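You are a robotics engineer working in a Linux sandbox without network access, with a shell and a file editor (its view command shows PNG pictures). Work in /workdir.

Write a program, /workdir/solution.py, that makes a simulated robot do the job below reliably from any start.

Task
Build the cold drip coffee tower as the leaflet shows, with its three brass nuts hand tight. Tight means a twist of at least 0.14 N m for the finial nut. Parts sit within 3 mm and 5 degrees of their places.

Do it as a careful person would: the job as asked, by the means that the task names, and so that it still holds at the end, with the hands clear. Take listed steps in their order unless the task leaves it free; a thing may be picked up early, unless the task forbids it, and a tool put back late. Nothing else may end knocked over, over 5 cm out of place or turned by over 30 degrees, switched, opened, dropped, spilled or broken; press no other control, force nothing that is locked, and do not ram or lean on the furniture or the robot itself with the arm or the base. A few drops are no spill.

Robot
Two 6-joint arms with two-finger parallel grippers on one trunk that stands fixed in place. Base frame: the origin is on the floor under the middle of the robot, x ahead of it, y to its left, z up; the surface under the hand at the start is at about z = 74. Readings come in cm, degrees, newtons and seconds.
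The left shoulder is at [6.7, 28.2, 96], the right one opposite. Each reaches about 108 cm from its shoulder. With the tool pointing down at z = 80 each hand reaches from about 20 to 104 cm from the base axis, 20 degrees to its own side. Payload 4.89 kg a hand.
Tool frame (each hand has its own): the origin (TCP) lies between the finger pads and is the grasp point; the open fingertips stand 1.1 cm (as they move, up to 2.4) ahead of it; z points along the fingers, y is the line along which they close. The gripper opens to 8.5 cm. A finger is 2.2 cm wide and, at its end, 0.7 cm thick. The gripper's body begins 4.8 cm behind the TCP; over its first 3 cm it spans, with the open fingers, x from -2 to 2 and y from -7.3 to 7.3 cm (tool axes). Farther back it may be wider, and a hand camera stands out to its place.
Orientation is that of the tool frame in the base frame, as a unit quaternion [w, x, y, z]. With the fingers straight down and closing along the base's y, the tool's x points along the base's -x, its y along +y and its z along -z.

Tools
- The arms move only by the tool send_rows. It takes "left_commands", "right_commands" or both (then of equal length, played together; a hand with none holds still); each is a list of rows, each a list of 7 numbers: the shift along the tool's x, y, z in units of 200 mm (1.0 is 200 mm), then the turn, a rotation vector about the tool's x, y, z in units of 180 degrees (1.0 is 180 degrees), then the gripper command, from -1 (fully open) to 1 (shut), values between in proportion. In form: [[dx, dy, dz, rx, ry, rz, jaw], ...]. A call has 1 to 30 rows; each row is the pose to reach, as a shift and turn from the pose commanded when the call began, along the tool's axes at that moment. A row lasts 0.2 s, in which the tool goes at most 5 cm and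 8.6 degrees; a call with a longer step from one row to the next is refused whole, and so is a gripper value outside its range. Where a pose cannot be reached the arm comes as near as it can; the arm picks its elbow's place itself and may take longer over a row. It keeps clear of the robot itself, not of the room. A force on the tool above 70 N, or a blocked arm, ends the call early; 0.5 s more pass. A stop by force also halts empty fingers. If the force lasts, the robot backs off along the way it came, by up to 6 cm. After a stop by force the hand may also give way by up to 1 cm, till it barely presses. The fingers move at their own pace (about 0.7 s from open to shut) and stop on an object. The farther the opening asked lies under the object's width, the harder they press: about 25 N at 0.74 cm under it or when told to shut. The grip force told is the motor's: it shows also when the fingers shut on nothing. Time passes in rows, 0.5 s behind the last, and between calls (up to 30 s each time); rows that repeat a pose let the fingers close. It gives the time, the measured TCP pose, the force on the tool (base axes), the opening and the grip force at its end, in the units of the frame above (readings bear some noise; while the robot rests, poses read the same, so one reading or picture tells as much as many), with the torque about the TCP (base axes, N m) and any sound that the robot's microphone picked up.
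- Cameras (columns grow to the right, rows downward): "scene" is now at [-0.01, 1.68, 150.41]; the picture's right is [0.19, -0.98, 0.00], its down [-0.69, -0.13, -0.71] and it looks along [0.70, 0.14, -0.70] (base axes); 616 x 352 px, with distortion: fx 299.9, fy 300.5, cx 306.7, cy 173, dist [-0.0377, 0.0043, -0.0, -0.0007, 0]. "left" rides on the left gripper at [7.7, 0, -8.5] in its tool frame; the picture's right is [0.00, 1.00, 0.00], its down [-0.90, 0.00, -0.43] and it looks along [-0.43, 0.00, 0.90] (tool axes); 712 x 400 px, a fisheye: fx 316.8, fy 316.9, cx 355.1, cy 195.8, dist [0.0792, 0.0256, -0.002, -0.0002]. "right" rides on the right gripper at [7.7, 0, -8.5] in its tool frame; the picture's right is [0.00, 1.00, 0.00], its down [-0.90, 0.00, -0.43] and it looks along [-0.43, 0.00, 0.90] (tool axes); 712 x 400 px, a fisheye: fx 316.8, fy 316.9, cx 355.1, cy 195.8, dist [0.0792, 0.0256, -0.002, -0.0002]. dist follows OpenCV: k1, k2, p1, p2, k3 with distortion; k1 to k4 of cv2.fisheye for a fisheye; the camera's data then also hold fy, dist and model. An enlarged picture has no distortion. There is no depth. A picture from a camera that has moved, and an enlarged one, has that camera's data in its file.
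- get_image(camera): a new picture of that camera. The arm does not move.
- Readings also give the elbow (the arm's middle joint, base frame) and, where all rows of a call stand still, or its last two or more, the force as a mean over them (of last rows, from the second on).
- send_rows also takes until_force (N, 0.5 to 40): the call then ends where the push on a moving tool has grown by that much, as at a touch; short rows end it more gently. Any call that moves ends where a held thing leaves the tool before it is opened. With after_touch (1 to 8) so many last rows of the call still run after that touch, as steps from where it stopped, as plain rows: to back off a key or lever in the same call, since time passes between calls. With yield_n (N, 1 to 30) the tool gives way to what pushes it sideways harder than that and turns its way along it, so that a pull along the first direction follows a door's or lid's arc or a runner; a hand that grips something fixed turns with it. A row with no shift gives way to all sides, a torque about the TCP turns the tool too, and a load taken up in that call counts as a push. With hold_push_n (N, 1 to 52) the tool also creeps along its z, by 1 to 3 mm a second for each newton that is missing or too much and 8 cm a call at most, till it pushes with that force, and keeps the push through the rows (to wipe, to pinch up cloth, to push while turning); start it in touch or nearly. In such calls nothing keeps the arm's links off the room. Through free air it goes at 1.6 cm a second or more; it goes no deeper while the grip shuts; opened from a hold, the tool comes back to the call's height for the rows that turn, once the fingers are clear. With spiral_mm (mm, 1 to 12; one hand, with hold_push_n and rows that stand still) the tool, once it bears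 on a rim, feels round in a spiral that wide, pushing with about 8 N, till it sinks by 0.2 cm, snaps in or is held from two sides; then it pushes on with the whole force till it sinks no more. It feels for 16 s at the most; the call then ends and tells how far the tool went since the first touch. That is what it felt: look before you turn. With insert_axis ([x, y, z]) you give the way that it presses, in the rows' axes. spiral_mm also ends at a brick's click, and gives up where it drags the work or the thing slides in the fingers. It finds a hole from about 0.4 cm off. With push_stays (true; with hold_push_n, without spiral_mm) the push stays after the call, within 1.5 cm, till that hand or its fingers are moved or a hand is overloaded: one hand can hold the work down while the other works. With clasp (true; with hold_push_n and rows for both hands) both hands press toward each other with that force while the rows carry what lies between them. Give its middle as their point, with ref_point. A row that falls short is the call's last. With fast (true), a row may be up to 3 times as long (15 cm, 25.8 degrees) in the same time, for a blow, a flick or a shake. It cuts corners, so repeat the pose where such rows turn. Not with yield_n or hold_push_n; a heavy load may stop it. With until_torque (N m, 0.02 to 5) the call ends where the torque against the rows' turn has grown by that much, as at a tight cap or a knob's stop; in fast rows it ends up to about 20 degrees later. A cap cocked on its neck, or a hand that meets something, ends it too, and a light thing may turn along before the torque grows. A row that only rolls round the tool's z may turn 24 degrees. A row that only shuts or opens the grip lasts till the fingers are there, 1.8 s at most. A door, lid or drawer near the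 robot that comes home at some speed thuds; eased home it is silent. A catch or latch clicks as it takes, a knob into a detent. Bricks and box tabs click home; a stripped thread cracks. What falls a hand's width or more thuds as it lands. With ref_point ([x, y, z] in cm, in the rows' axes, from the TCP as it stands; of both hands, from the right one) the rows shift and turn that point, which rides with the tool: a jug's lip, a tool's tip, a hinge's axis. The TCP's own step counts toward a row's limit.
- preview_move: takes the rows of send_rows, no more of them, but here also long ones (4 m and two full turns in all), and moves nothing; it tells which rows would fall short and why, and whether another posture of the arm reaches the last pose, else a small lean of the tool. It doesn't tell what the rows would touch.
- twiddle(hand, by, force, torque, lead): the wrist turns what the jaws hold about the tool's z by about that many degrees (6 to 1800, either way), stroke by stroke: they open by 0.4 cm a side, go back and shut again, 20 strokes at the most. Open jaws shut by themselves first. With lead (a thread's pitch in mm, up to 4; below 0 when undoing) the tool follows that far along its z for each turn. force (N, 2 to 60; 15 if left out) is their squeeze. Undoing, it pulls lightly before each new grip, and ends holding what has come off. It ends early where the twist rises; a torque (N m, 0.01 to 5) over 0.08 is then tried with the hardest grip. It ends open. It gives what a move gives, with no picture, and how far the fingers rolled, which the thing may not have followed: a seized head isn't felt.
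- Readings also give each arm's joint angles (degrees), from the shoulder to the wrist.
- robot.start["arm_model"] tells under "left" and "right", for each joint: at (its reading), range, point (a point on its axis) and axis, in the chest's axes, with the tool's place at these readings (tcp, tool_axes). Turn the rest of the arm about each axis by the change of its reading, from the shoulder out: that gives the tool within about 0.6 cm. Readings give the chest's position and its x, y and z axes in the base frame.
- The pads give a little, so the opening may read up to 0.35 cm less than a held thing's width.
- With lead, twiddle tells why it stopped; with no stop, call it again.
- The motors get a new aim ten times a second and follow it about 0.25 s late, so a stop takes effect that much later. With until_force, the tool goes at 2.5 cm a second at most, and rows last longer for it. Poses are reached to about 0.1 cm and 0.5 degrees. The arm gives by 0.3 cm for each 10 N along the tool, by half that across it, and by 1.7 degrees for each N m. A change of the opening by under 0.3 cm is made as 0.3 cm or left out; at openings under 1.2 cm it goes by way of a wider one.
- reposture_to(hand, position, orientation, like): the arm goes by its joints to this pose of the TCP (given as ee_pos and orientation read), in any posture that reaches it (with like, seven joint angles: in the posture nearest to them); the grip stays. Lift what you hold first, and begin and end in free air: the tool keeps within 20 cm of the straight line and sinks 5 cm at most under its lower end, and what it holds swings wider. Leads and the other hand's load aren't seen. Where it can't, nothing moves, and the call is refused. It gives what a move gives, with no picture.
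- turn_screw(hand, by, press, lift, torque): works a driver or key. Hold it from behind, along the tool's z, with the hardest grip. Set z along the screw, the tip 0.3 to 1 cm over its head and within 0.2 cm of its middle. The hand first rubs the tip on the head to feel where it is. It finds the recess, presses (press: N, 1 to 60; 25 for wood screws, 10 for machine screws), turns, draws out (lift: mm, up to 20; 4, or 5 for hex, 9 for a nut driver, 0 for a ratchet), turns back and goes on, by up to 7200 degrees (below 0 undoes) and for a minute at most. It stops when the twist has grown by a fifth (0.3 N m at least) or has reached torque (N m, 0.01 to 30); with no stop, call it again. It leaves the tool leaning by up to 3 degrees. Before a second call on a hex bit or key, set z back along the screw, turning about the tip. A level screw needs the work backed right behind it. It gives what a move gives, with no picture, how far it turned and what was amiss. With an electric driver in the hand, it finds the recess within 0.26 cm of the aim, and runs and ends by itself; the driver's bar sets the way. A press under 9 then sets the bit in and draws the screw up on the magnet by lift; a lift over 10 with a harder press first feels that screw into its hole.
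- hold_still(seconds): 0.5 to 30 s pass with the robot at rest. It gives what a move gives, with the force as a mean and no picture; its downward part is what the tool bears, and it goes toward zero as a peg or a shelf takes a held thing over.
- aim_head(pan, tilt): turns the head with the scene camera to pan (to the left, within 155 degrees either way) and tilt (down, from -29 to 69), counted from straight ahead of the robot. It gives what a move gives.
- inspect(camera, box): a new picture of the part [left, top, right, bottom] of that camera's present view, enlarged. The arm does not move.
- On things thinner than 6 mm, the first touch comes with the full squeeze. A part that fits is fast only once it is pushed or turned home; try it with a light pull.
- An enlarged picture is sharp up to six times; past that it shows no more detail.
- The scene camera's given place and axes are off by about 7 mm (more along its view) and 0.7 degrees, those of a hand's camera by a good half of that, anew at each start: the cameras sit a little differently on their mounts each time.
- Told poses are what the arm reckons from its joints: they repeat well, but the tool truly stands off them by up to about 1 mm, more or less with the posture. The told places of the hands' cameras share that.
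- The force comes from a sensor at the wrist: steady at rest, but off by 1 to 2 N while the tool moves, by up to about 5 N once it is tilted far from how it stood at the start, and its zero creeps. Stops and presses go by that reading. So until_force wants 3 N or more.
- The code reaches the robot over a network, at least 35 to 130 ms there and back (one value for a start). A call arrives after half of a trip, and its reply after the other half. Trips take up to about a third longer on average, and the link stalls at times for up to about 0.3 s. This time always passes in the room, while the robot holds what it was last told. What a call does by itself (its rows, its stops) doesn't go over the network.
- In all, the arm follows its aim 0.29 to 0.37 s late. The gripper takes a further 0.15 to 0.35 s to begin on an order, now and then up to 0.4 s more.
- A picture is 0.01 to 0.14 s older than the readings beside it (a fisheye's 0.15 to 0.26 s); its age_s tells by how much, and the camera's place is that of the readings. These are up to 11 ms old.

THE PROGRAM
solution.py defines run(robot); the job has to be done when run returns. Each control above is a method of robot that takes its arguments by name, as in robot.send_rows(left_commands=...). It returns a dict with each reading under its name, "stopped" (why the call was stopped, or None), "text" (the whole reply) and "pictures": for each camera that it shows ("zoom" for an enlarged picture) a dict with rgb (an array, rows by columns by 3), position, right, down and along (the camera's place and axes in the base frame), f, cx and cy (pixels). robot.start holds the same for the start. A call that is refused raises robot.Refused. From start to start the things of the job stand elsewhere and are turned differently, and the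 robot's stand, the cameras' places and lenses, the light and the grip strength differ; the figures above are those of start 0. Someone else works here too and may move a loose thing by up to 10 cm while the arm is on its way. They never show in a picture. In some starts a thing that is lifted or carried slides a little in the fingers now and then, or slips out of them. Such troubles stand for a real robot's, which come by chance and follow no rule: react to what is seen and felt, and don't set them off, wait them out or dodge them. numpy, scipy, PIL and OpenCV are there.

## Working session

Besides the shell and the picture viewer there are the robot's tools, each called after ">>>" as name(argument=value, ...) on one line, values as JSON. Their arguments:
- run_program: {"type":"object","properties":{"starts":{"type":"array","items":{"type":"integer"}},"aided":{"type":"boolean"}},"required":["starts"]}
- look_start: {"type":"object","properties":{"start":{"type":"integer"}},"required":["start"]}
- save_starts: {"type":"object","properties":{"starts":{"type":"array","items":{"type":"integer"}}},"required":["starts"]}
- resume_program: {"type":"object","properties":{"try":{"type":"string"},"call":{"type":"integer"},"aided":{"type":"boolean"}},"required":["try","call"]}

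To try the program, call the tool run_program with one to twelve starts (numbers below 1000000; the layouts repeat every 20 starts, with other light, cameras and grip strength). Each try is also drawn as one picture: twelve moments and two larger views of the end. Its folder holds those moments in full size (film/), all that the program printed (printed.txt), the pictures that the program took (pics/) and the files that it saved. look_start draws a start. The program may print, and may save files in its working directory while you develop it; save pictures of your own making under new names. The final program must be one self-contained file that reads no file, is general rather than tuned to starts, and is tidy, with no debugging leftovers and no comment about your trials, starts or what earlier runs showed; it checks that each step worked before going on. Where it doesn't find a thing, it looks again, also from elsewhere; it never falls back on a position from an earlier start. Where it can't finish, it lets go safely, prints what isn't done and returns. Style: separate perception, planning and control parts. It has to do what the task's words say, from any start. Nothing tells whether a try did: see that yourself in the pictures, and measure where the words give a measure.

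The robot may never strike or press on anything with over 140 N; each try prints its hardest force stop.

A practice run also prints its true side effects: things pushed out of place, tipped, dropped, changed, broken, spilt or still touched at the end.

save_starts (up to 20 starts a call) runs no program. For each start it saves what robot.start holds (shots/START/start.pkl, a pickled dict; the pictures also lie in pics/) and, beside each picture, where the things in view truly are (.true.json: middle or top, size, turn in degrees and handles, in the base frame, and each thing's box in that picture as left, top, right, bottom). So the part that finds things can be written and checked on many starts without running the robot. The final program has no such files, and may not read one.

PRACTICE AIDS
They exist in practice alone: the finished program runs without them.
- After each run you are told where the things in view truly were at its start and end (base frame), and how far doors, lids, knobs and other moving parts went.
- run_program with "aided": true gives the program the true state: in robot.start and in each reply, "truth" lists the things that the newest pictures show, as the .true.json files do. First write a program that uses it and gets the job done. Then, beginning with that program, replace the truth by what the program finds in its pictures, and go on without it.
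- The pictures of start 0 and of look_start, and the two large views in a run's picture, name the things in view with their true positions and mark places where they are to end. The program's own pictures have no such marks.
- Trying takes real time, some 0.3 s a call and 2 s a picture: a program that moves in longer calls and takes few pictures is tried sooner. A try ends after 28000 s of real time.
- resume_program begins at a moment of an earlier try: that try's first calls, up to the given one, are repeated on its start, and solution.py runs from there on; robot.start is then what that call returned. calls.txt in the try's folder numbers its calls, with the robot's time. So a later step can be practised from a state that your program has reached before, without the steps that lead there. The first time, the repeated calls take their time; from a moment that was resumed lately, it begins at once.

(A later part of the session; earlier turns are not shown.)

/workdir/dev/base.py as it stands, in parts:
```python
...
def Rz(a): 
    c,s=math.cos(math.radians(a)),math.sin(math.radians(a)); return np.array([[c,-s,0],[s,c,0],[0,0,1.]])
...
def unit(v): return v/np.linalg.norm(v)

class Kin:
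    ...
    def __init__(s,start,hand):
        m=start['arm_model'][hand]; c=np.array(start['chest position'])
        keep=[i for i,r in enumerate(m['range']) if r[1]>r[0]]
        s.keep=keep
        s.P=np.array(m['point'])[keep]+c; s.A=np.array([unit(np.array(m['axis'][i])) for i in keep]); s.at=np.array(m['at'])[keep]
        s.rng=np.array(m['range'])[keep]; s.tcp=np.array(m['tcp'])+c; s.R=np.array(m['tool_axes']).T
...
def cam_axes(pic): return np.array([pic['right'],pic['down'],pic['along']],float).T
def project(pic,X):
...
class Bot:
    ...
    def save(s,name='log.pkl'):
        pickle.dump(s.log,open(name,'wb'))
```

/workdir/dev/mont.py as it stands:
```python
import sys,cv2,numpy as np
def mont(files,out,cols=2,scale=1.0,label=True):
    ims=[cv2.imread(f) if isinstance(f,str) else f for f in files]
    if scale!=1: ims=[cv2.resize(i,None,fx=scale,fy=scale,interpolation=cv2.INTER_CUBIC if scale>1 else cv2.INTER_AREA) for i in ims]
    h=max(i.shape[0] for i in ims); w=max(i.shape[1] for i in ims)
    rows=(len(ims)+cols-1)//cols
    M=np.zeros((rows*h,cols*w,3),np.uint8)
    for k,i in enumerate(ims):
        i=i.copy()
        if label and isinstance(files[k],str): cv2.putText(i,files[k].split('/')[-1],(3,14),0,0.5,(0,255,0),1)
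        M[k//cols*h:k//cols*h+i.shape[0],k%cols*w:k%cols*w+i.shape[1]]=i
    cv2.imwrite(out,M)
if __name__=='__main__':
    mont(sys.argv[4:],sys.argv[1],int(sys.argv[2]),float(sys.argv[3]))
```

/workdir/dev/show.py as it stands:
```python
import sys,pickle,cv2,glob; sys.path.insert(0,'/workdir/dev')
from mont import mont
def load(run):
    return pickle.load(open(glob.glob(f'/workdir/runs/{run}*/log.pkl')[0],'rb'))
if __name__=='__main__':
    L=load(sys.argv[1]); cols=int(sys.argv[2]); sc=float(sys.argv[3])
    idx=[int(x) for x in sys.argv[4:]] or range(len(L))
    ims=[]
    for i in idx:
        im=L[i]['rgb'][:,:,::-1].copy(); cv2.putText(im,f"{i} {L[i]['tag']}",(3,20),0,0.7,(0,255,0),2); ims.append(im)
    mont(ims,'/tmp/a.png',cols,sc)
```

View /tmp/a.png

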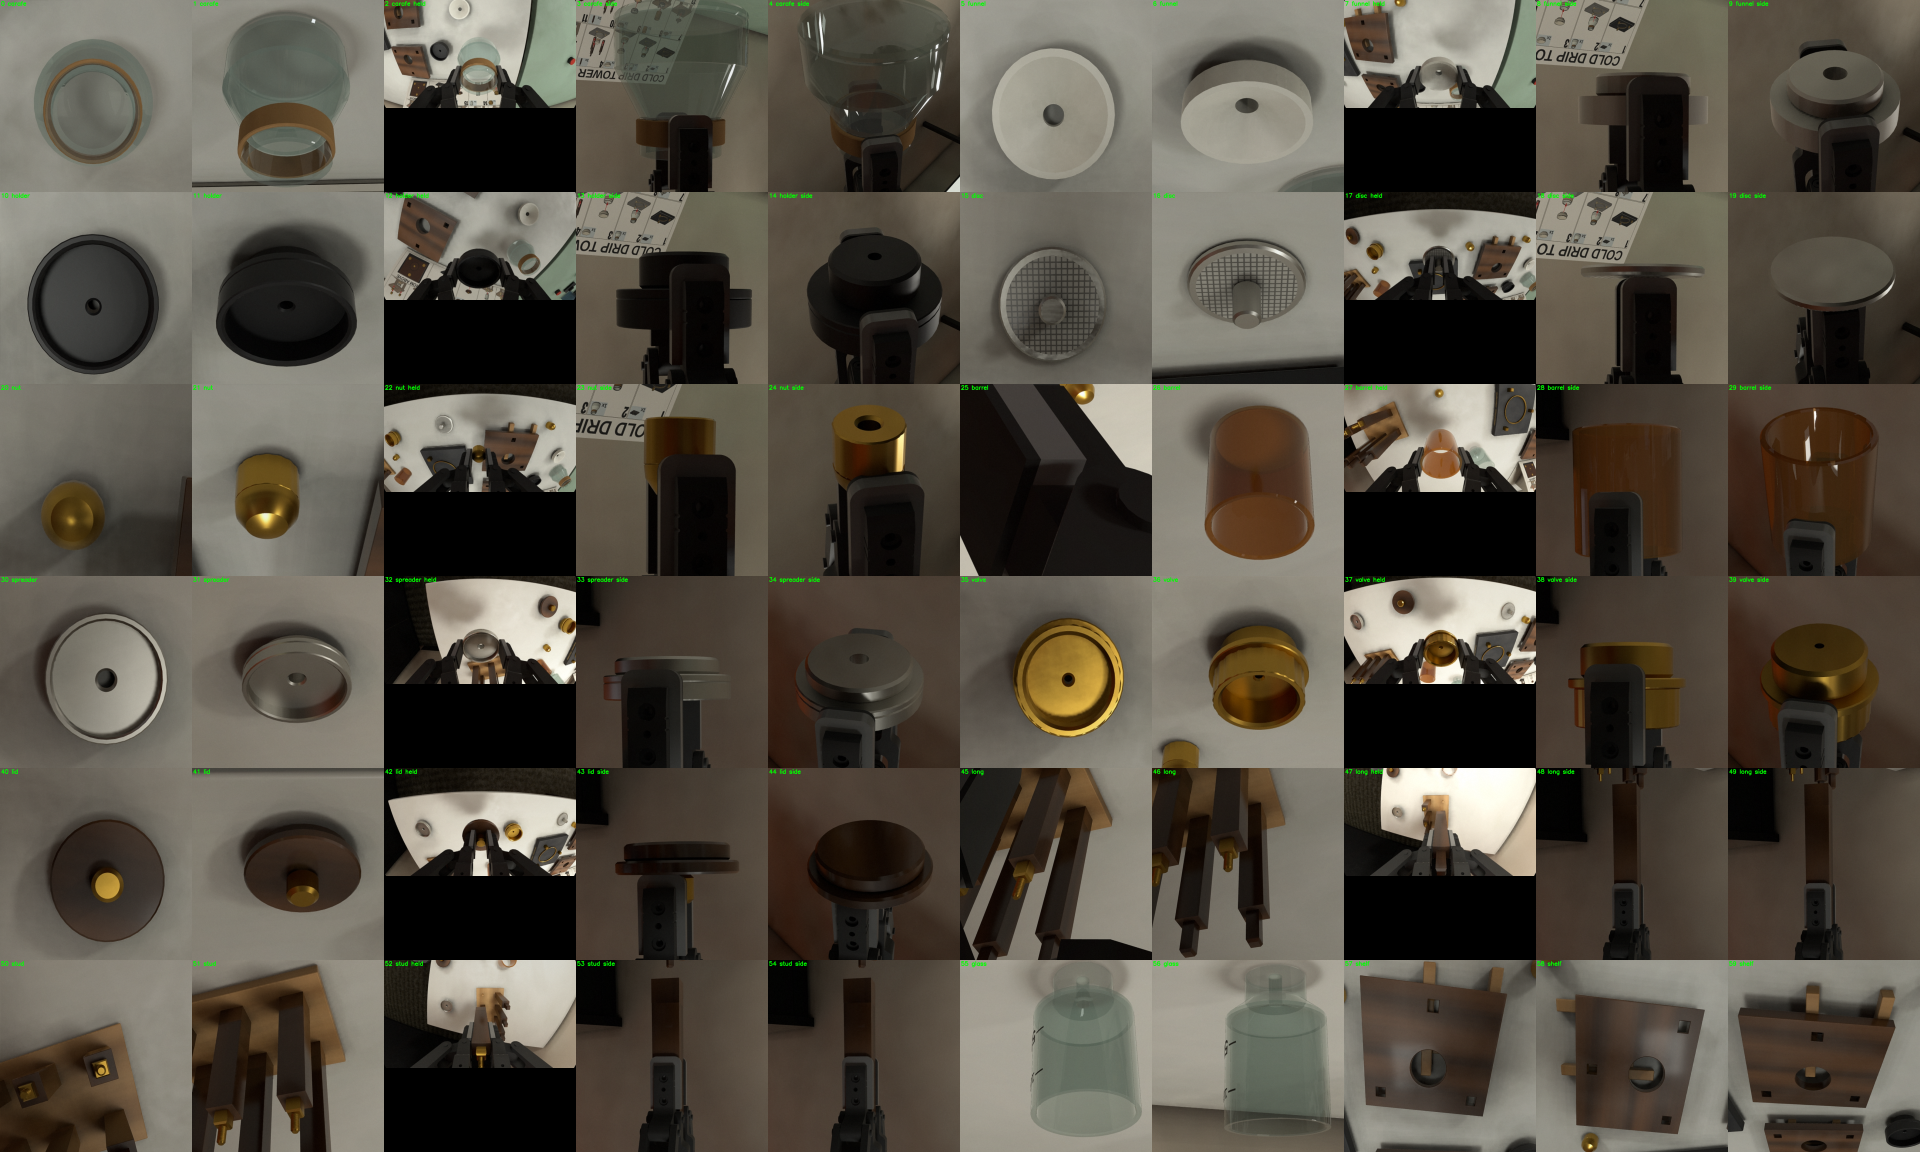

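```bash
cd /workdir; cat > dev/meas.py <<'EOF'
exec(open('/workdir/dev/base.py').read())
import sys; sys.path.insert(0,'/workdir/dev')
from show import load
from mont import mont
from scipy.optimize import least_squares
class Shape:
    def __init__(s,P,T,NA,NB,C,tris): s.P,s.T,s.NA,s.NB,s.C,s.tris=P,T,NA,NB,C,tris
    def __add__(s,o): return Shape(*[np.concatenate([getattr(s,k),getattr(o,k)]) for k in('P','T','NA','NB','C','tris')])
def from_edges(E,tris,sp=0.3):
    out=[]
    for a,b,na,nb,c in E:
        a=np.array(a,float);b=np.array(b,float); L=np.linalg.norm(b-a); n=max(1,round(L/sp))
        for k in range(n): out.append((a+(b-a)*(k+.5)/n,(b-a)/L,na,nb,c))
    return Shape(*[np.array(x) for x in zip(*out)],np.array(tris,float).reshape(-1,3,3))
def box(lo,hi,sp=0.3):
    B=np.array([lo,hi],float); E=[];tris=[];I=np.eye(3)
    for k in range(3):
        i,j=(k+1)%3,(k+2)%3
        def pt(a,b,c): return I[k]*B[a,k]+I[i]*B[b,i]+I[j]*B[c,j]
        for b in(0,1):
            for c in(0,1): E.append((pt(0,b,c),pt(1,b,c),I[i]*(2*b-1),I[j]*(2*c-1),True))
            tris+=[(pt(b,0,0),pt(b,1,0),pt(b,1,1)),(pt(b,0,0),pt(b,0,1),pt(b,1,1))]
    return from_edges(E,tris,sp)
def lathe(prof,n=48,c=(0,0)):
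    prof=np.array(prof,float); d=np.diff(prof,axis=0); N=np.c_[d[:,1],-d[:,0]]; N/=np.linalg.norm(N,axis=1)[:,None]
    A=np.arange(n+1)*2*np.pi/n; h=np.pi/n
    def pt(i,a): return np.array([prof[i,0]*np.cos(a)+c[0],prof[i,0]*np.sin(a)+c[1],prof[i,1]])
    def nn(i,a): return np.array([N[i,0]*np.cos(a),N[i,0]*np.sin(a),N[i,1]])
    E=[];tris=[]
    for a,b in zip(A,A[1:]):
        for i in range(len(d)):
            if i and prof[i,0]>0: E.append((pt(i,a),pt(i,b),nn(i-1,a+h),nn(i,a+h),N[i-1]@N[i]<0.9))
            if abs(N[i,0])>0.1: E.append((pt(i,a),pt(i+1,a),nn(i,a-h),nn(i,a+h),False))
            if prof[i,0]>0: tris.append((pt(i,a),pt(i,b),pt(i+1,a)))
            if prof[i+1,0]>0: tris.append((pt(i+1,a),pt(i,b),pt(i+1,b)))
    return from_edges(E,tris)
def hidden(P,eye,tris,tol=0.06):
    M=(tris-eye).transpose(0,2,1); ok=np.abs(np.linalg.det(M))>1e-6
    Mi=np.linalg.inv(M[ok]).astype(np.float32); D=(P-eye); L=np.linalg.norm(D,axis=1)
    w=(D.astype(np.float32)@Mi.reshape(-1,3).T).reshape(len(P),-1,3)
    return ((w.min(2)>=0)&(w.sum(2)>(L/(L-tol))[:,None])).any(1)
def visible(sh,eye,clear=False):
    v=eye-sh.P; fa=(sh.NA*v).sum(1)>0; fb=(sh.NB*v).sum(1)>0
    k=np.flatnonzero((fa!=fb)|(sh.C&(fa|clear)))
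    return k if clear else k[~hidden(sh.P[k],eye,sh.tris)]
def corrected(pic,x):
    A=cam_axes(pic); M=A@Rot.from_rotvec(x[3:],degrees=True).as_matrix(); d=dict(pic)
    d.update(position=pic['position']+A@x[:3],right=M[:,0],down=M[:,1],along=M[:,2]); return d
def edges_at(pic,X,T,L,thr=4):
    if 'sm' not in pic: pic['sm']=cv2.GaussianBlur(pic['rgb'].astype(np.float32),(0,0),1.0)
    uv=project(pic,X); t=project(pic,X+0.01*T)-uv; t/=np.linalg.norm(t,axis=1)[:,None]; n=np.c_[-t[:,1],t[:,0]]
    s=np.arange(-L-1,L+2); pr=0
    for o in(-2,0,2):
        G=(uv[:,None]+s[None,:,None]*n[:,None]+o*t[:,None]).astype(np.float32)
        pr=pr+cv2.remap(pic['sm'],G[...,0],G[...,1],cv2.INTER_LINEAR,borderMode=cv2.BORDER_REPLICATE)/3
    g=np.linalg.norm(pr[:,2:]-pr[:,:-2],axis=2)/2
    pk=(g[:,1:-1]>=g[:,:-2])&(g[:,1:-1]>g[:,2:]); s=s[2:-2]
    sc=np.where(pk,g[:,1:-1]*np.exp(-0.5*(s/(0.7*L))**2),0); j=sc.argmax(1); i=np.arange(len(j))
    a,b,c=g[i,j],g[i,j+1],g[i,j+2]; off=s[j]+0.5*(a-c)/np.minimum(a-2*b+c,-1e-6)
    H,W=pic['rgb'].shape[:2]
    ok=(sc.max(1)>thr)&(uv[:,0]>3)&(uv[:,1]>3)&(uv[:,0]<W-4)&(uv[:,1]<H-4)
    return uv+off[:,None]*n,n,ok
def draw(pic,X,im=None,col=(0,255,0)):
    if im is None: im=pic['rgb'][:,:,::-1].copy()
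    for u,v in project(pic,X): 
        if abs(u)<5000 and abs(v)<5000: cv2.circle(im,(int(round(u*4)),int(round(v*4))),3,col,-1,cv2.LINE_AA,2)
    return im
def ray(pic,u,v): return cam_axes(pic)@np.array([(u-pic['cx'])/pic['f'],(v-pic['cy'])/pic['f'],1])
def bp(pic,u,v,z):
    d=ray(pic,u,v); return pic['position']+d*(z-pic['position'][2])/d[2]
EOF
cat > /tmp/t.py <<'EOF'
exec(open('/workdir/dev/meas.py').read())
L=[p for p in load('006') if p['tag']=='foot']
sh=box((-8,-7.3,0),(8,7.3,2))
x=np.r_[80.5,7.8,74,5, np.zeros(12),1,1,1]
def cam(p,x): return corrected(p,x[4:10] if p['hand']=='left' else x[10:16])
def W(P,x): return (P*x[16:19])@Rz(x[3]).T+x[:3]
for Lw in (30,20,10,5,3,3):
    obs=[]
    for p in L:
        c=cam(p,x); k=visible(sh,Rz(x[3]).T@(c['position']-x[:3]))
        v=Rz(x[3]).T@(c['position']-x[:3])-sh.P[k]; k=k[((sh.NA[k]*v).sum(1)>0)!=((sh.NB[k]*v).sum(1)>0)]
        k=k[sh.P[k,2]>1.99]
        uv,n,ok=edges_at(c,W(sh.P[k],x),sh.T[k]@Rz(x[3]).T,Lw,8); obs.append((p,sh.P[k][ok],uv[ok],n[ok]))
    def res(x): return np.concatenate([((project(cam(p,x),W(P,x))-uv)*n).sum(1) for p,P,uv,n in obs]+[[100*(x[18]-1)]])
    r=least_squares(res,x,loss='soft_l1',f_scale=0.5); x=r.x
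    print(Lw,np.median(np.abs(r.fun)).round(2),x.round(3))
for p,P,uv,n in obs: print(p['hand'],np.abs(((project(cam(p,x),W(P,x))-uv)*n).sum(1)).mean().round(2),end=' ')
np.save('/workdir/dev/cal1.npy',x)
# top-down rectified foot
ims=[]
for i,z in ((2,2.0),(2,3.5)):
    g=np.mgrid[-9:9:0.02,-9:9:0.02]; P=np.stack([g[1],-g[0],0*g[0]+z],-1); uv=project(cam(L[i],x),P@Rz(x[3]).T+x[:3]).astype(np.float32)
    im=cv2.remap(L[i]['rgb'][:,:,::-1].copy(),uv[...,0],uv[...,1],cv2.INTER_CUBIC)
    for k in range(0,900,50): im[k,::4]=(0,255,0); im[::4,k]=(0,255,0)
    ims.append(im)
mont(ims,'/tmp/a.png',2)
EOF
python3 /tmp/t.py
```

```text
30 0.42 [ 8.0594e+01  7.8840e+00  7.3867e+01  4.7890e+00  1.9400e-01 -2.2500e-01
  1.3200e-01  1.6500e-01 -1.2500e-01  1.1410e+00 -1.6100e-01  6.0000e-03
  3.6900e-01  5.0000e-02 -4.3100e-01  8.9600e-01  9.9100e-01  9.9200e-01
  1.0000e+00]
20 0.42 [ 8.0593e+01  7.8850e+00  7.3866e+01  4.7980e+00  1.9500e-01 -2.2800e-01
  1.2200e-01  1.6300e-01 -1.3100e-01  1.1260e+00 -1.5900e-01  8.0000e-03
  3.6400e-01  4.8000e-02 -4.3200e-01  8.9200e-01  9.9100e-01  9.9200e-01
  1.0000e+00]
10 0.41 [ 8.0593e+01  7.8850e+00  7.3867e+01  4.8000e+00  1.9500e-01 -2.2800e-01
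  1.2100e-01  1.6200e-01 -1.3100e-01  1.1230e+00 -1.6000e-01  1.0000e-02
  3.6300e-01  5.0000e-02 -4.3000e-01  8.9100e-01  9.9100e-01  9.9200e-01
  1.0000e+00]
5 0.41 [ 8.0593e+01  7.8850e+00  7.3867e+01  4.8000e+00  1.9500e-01 -2.2800e-01
  1.2100e-01  1.6200e-01 -1.3100e-01  1.1240e+00 -1.6000e-01  1.0000e-02
  3.6300e-01  5.0000e-02 -4.3000e-01  8.9100e-01  9.9100e-01  9.9200e-01
  1.0000e+00]
3 0.41 [ 8.0593e+01  7.8850e+00  7.3864e+01  4.8000e+00  1.9100e-01 -2.2500e-01
  1.2100e-01  1.6900e-01 -1.2500e-01  1.1300e+00 -1.6400e-01  1.8000e-02
  3.6700e-01  6.7000e-02 -4.2500e-01  9.0000e-01  9.9100e-01  9.9200e-01
  1.0000e+00]
3 0.41 [ 8.0593e+01  7.8850e+00  7.3863e+01  4.7990e+00  1.9100e-01 -2.2400e-01
  1.2100e-01  1.7000e-01 -1.2500e-01  1.1320e+00 -1.6500e-01  2.0000e-02
  3.6800e-01  7.1000e-02 -4.2400e-01  9.0100e-01  9.9100e-01  9.9200e-01
  1.0000e+00]
left 0.19 left 0.23 left 0.3 left 0.17 left 0.52 left 0.44 left 0.92 left 0.87 left 0.56 right 1.05 right 0.71 right 0.9 right 0.23 right 0.23 right 0.79 right 1.31 right 0.9 
```

View /tmp/a.png

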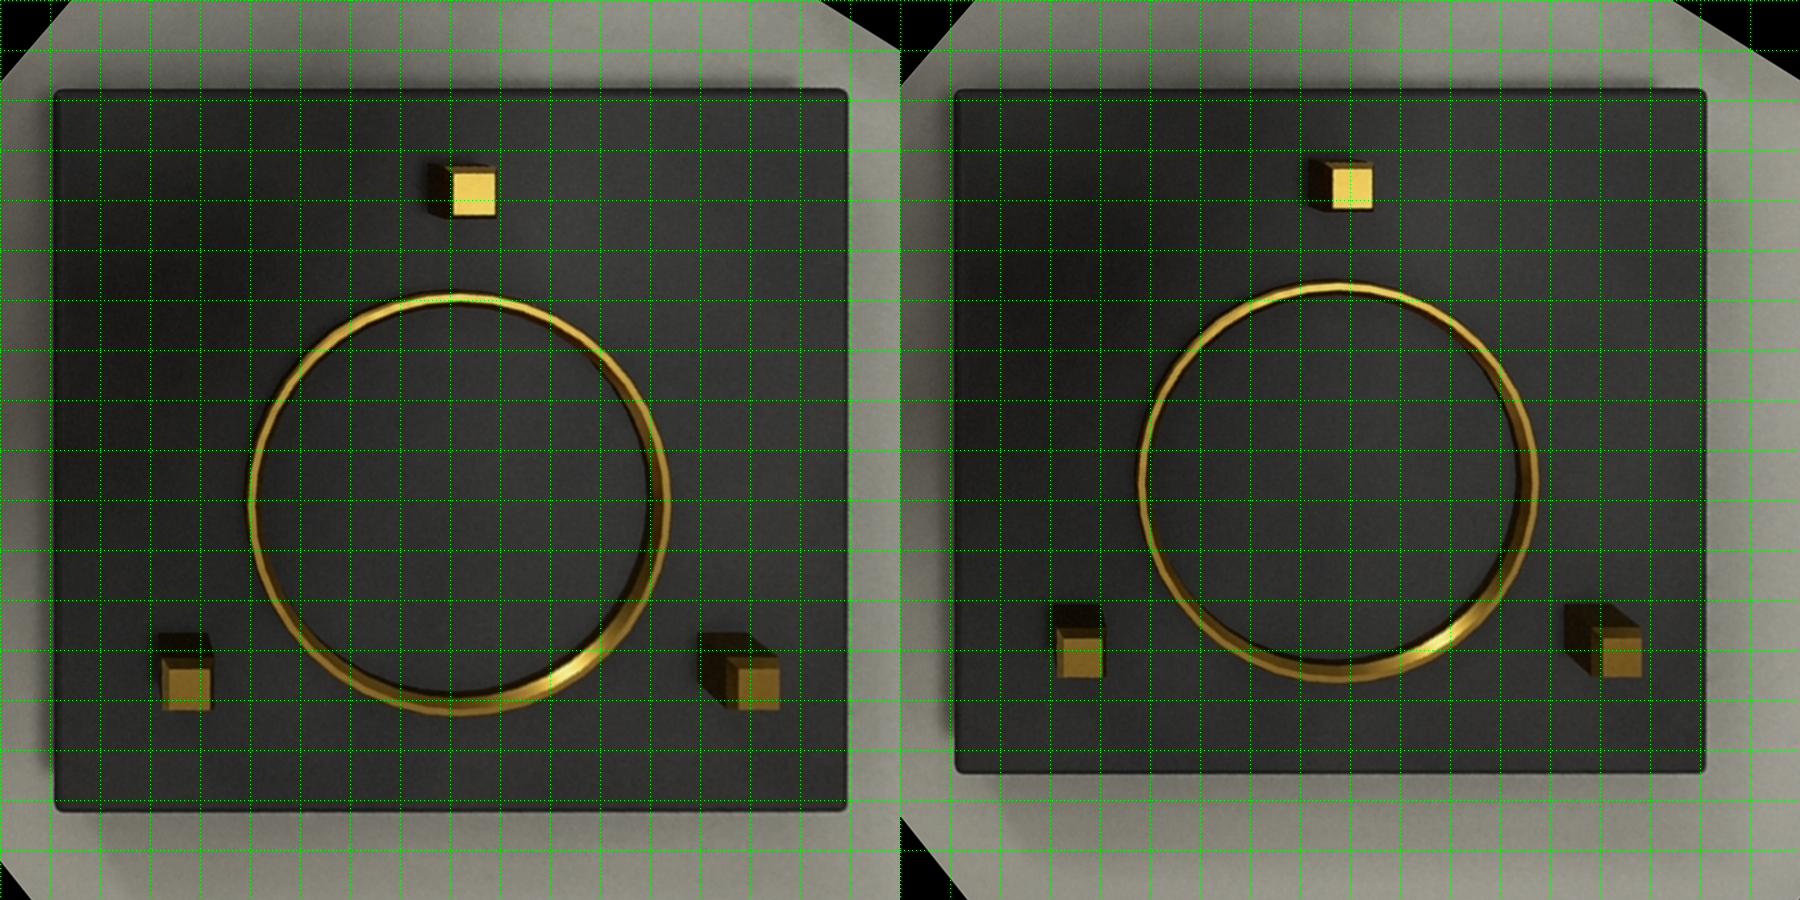

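```bash
cd /workdir; cat >> dev/meas.py <<'EOF'
CAL=np.load('/workdir/dev/cal1.npy')
def cam1(p): return corrected(p,CAL[4:10] if p['hand']=='left' else CAL[10:16])
def sideview(p,c,w,z0,z1,res=0.0125,gain=None):
    d=c-p['position']; e=unit(np.array([d[1],-d[0],0]))
    zz,rr=np.mgrid[z1:z0:-res,-w:w:res]; P=c+rr[...,None]*e+zz[...,None]*np.array([0,0,1.])
    uv=project(p,P).astype(np.float32); im=cv2.remap(p['rgb'][:,:,::-1].copy(),uv[...,0],uv[...,1],cv2.INTER_CUBIC)
    im=(255*(im/ np.percentile(im,99)).clip(0,1)**0.6).astype(np.uint8)
    for z in np.arange(math.ceil(z0),z1,0.5):
        k=int(round((z1-z)/res))
        if k<len(im): im[k,::(4 if z%1==0 else 10)]=(0,255,0); cv2.putText(im,f'{z:g}',(0,k),0,0.4,(0,255,255))
    for r in np.arange(-math.floor(w),w,0.5):
        k=int(round((r+w)/res))
        if k<im.shape[1]: im[::(4 if r%1==0 else 10),k]=(0,255,0); cv2.putText(im,f'{r:g}',(k,10),0,0.4,(0,255,255))
    return im
EOF
cat > /tmp/t.py <<'EOF'
exec(open('/workdir/dev/meas.py').read())
L=load('007')
ims=[]
for i,gz in ((8,76.4),(13,76.58),(18,76.97),(23,77.62),(33,76.37),(38,77.0),(43,77.84)):
    p=cam1(L[i]); o='left' if p['hand']=='right' else 'right'
    c=np.array(p['pose'][o+'_ee_pos'])+[0,0,74-gz]
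    print(p['tag'],p['position'][2]-c[2])
    ims.append(sideview(p,c,3.9,-0.7,3.9))
p=cam1(L[21]); ims.append(sideview(p,np.array([67.7,18.2,74]),3.9,-0.7,3.9))
mont(ims,'/tmp/a.png',3)
EOF
python3 /tmp/t.py
```

```text
funnel side 1.1362683179507087
holder side 1.6252258355992808
disc side 1.116099422145453
nut side 1.9582970326719646
spreader side 0.6796338092654395
valve side 1.408333861970462
lid side 1.2199150498811662
```

View /tmp/a.png

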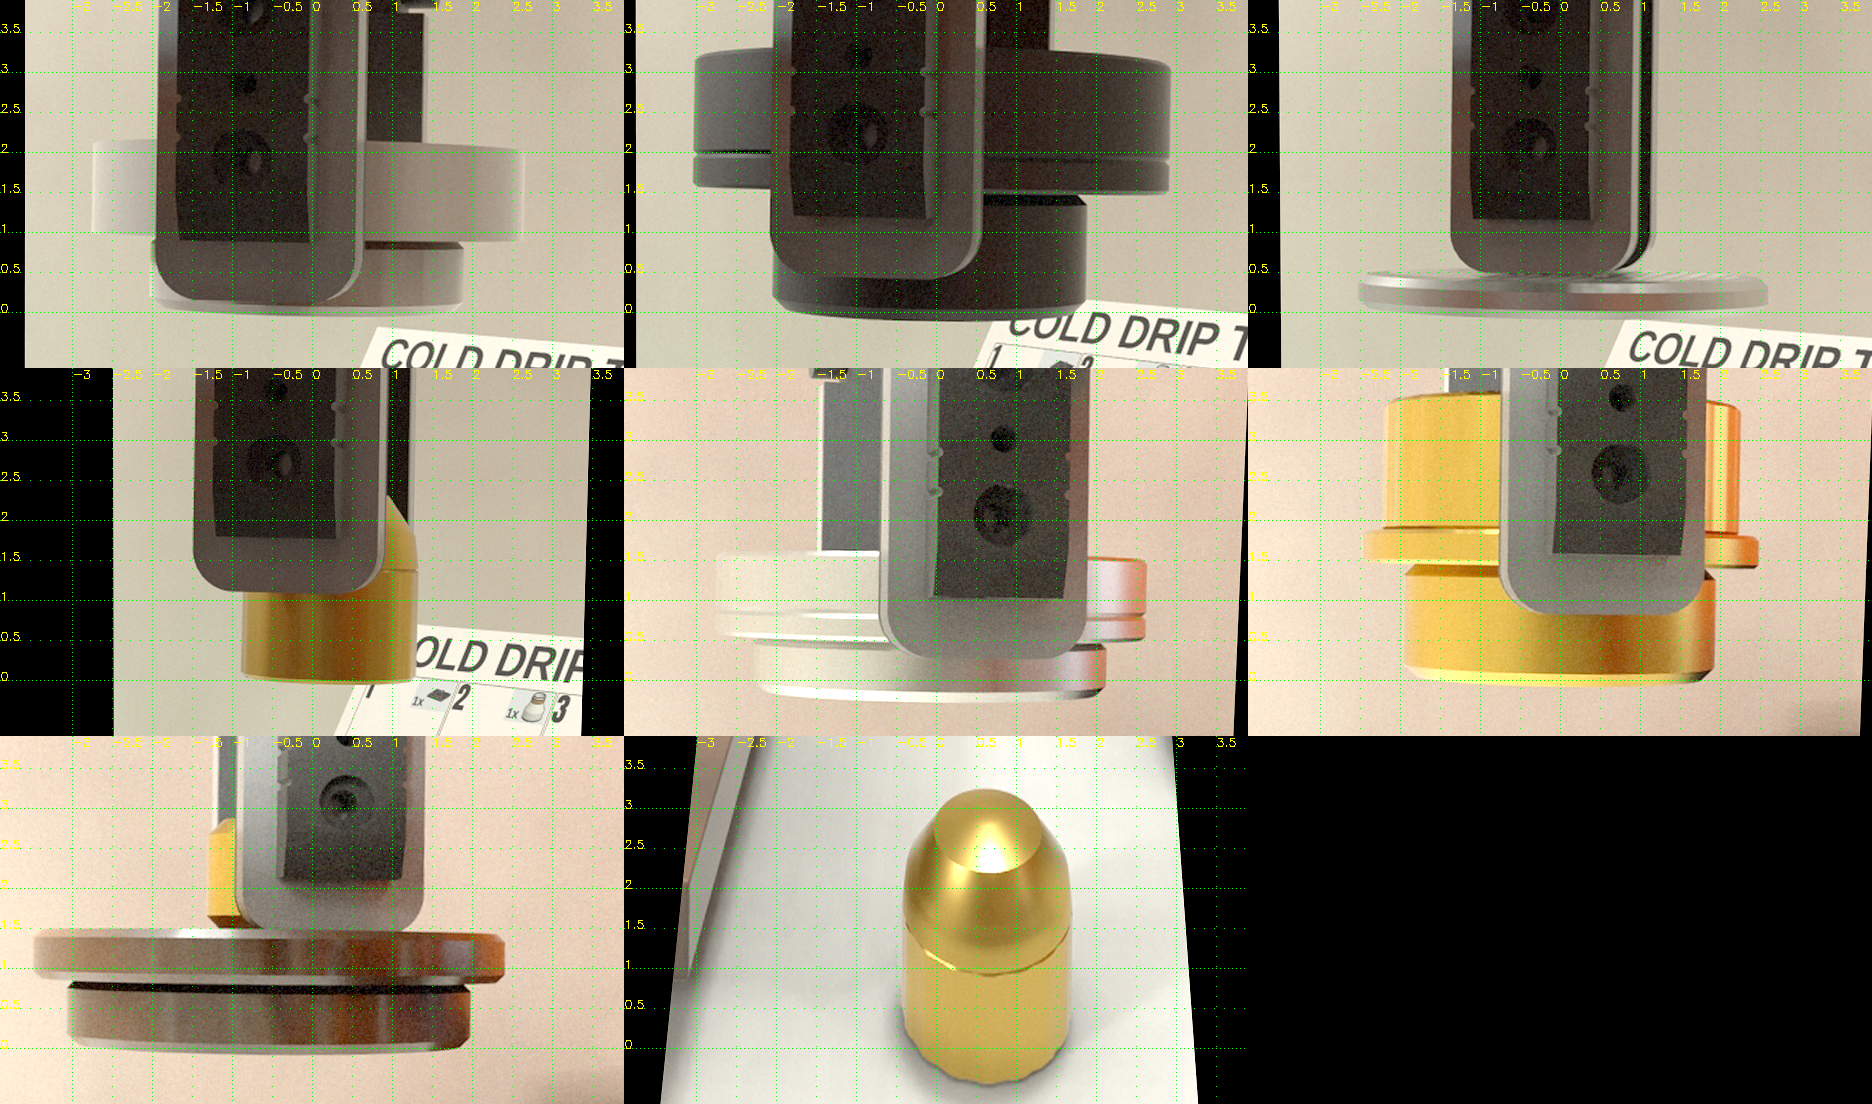

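```bash
cd /workdir; cat > /tmp/t.py <<'EOF'
exec(open('/workdir/dev/meas.py').read())
L=load('007')
ims=[]
for i,gz,w,z0,z1 in ((3,81.33,4.4,-0.5,8.5),(28,79.01,4.4,-0.5,8.5),(48,85.52,4.4,0.5,9.5)):
    p=cam1(L[i]); o='left' if p['hand']=='right' else 'right'
    c=np.array(p['pose'][o+'_ee_pos'])+[0,0,74-gz]
    print(p['tag'],p['position'][2]-c[2])
    ims.append(sideview(p,c,w,z0,z1,0.014))
for i,c,z0 in ((1,[86.5,52.5,74],-1),(56,[98.2,-3.6,74],-0.5),(46,[88.1,-27.9,75],7)):
    p=cam1(L[i]); print(p['position']-c); ims.append(sideview(p,np.array(c),4.4,z0,z0+11,0.014))
mont(ims,'/tmp/a.png',3)
def top(p,c,yaw,z,w,res):
    g=np.mgrid[-w:w:res,-w:w:res]; P=np.stack([g[1],-g[0],0*g[0]+z],-1); uv=project(p,P@Rz(yaw).T+c).astype(np.float32)
    im=cv2.remap(p['rgb'][:,:,::-1].copy(),uv[...,0],uv[...,1],cv2.INTER_CUBIC)
    im=(255*(im/ np.percentile(im,99)).clip(0,1)**0.7).astype(np.uint8)
    for r in np.arange(-math.floor(w),w,1):
        k=int(round((r+w)/res)); im[k,::6]=(0,255,0); im[::6,k]=(0,255,0); cv2.putText(im,f'{r:g}',(k,10),0,0.4,(0,255,255))
    return im
ims=[top(cam1(L[57]),np.array([74.1,27.0,75.4]),84,1.2,7.8,0.025),top(cam1(L[10]),np.array([88.7,40.2,74]),0,3.1,3.5,0.0112),top(cam1(L[30]),np.array([68.7,-38.2,74]),0,1.7,3.5,0.0112),top(cam1(L[35]),np.array([69.1,-10.6,74]),0,3.4,3.5,0.0112),top(cam1(L[0]),np.array([86.5,52.5,74]),0,8,3.5,0.0112),top(cam1(L[50]),np.array([82.4,-29.6,75]),-74,11,2,0.0064)]
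mont(ims,'/tmp/b.png',3)
EOF
python3 /tmp/t.py
```

```text
carafe side 4.476919979672772
barrel side 2.6293870755969095
long side 8.019149080289765
[-18.09842446   0.20125023  19.5302197 ]
[-31.9211804  -11.74412828  14.36832904]
[-23.79327575  -0.14360755  28.01116699]
```

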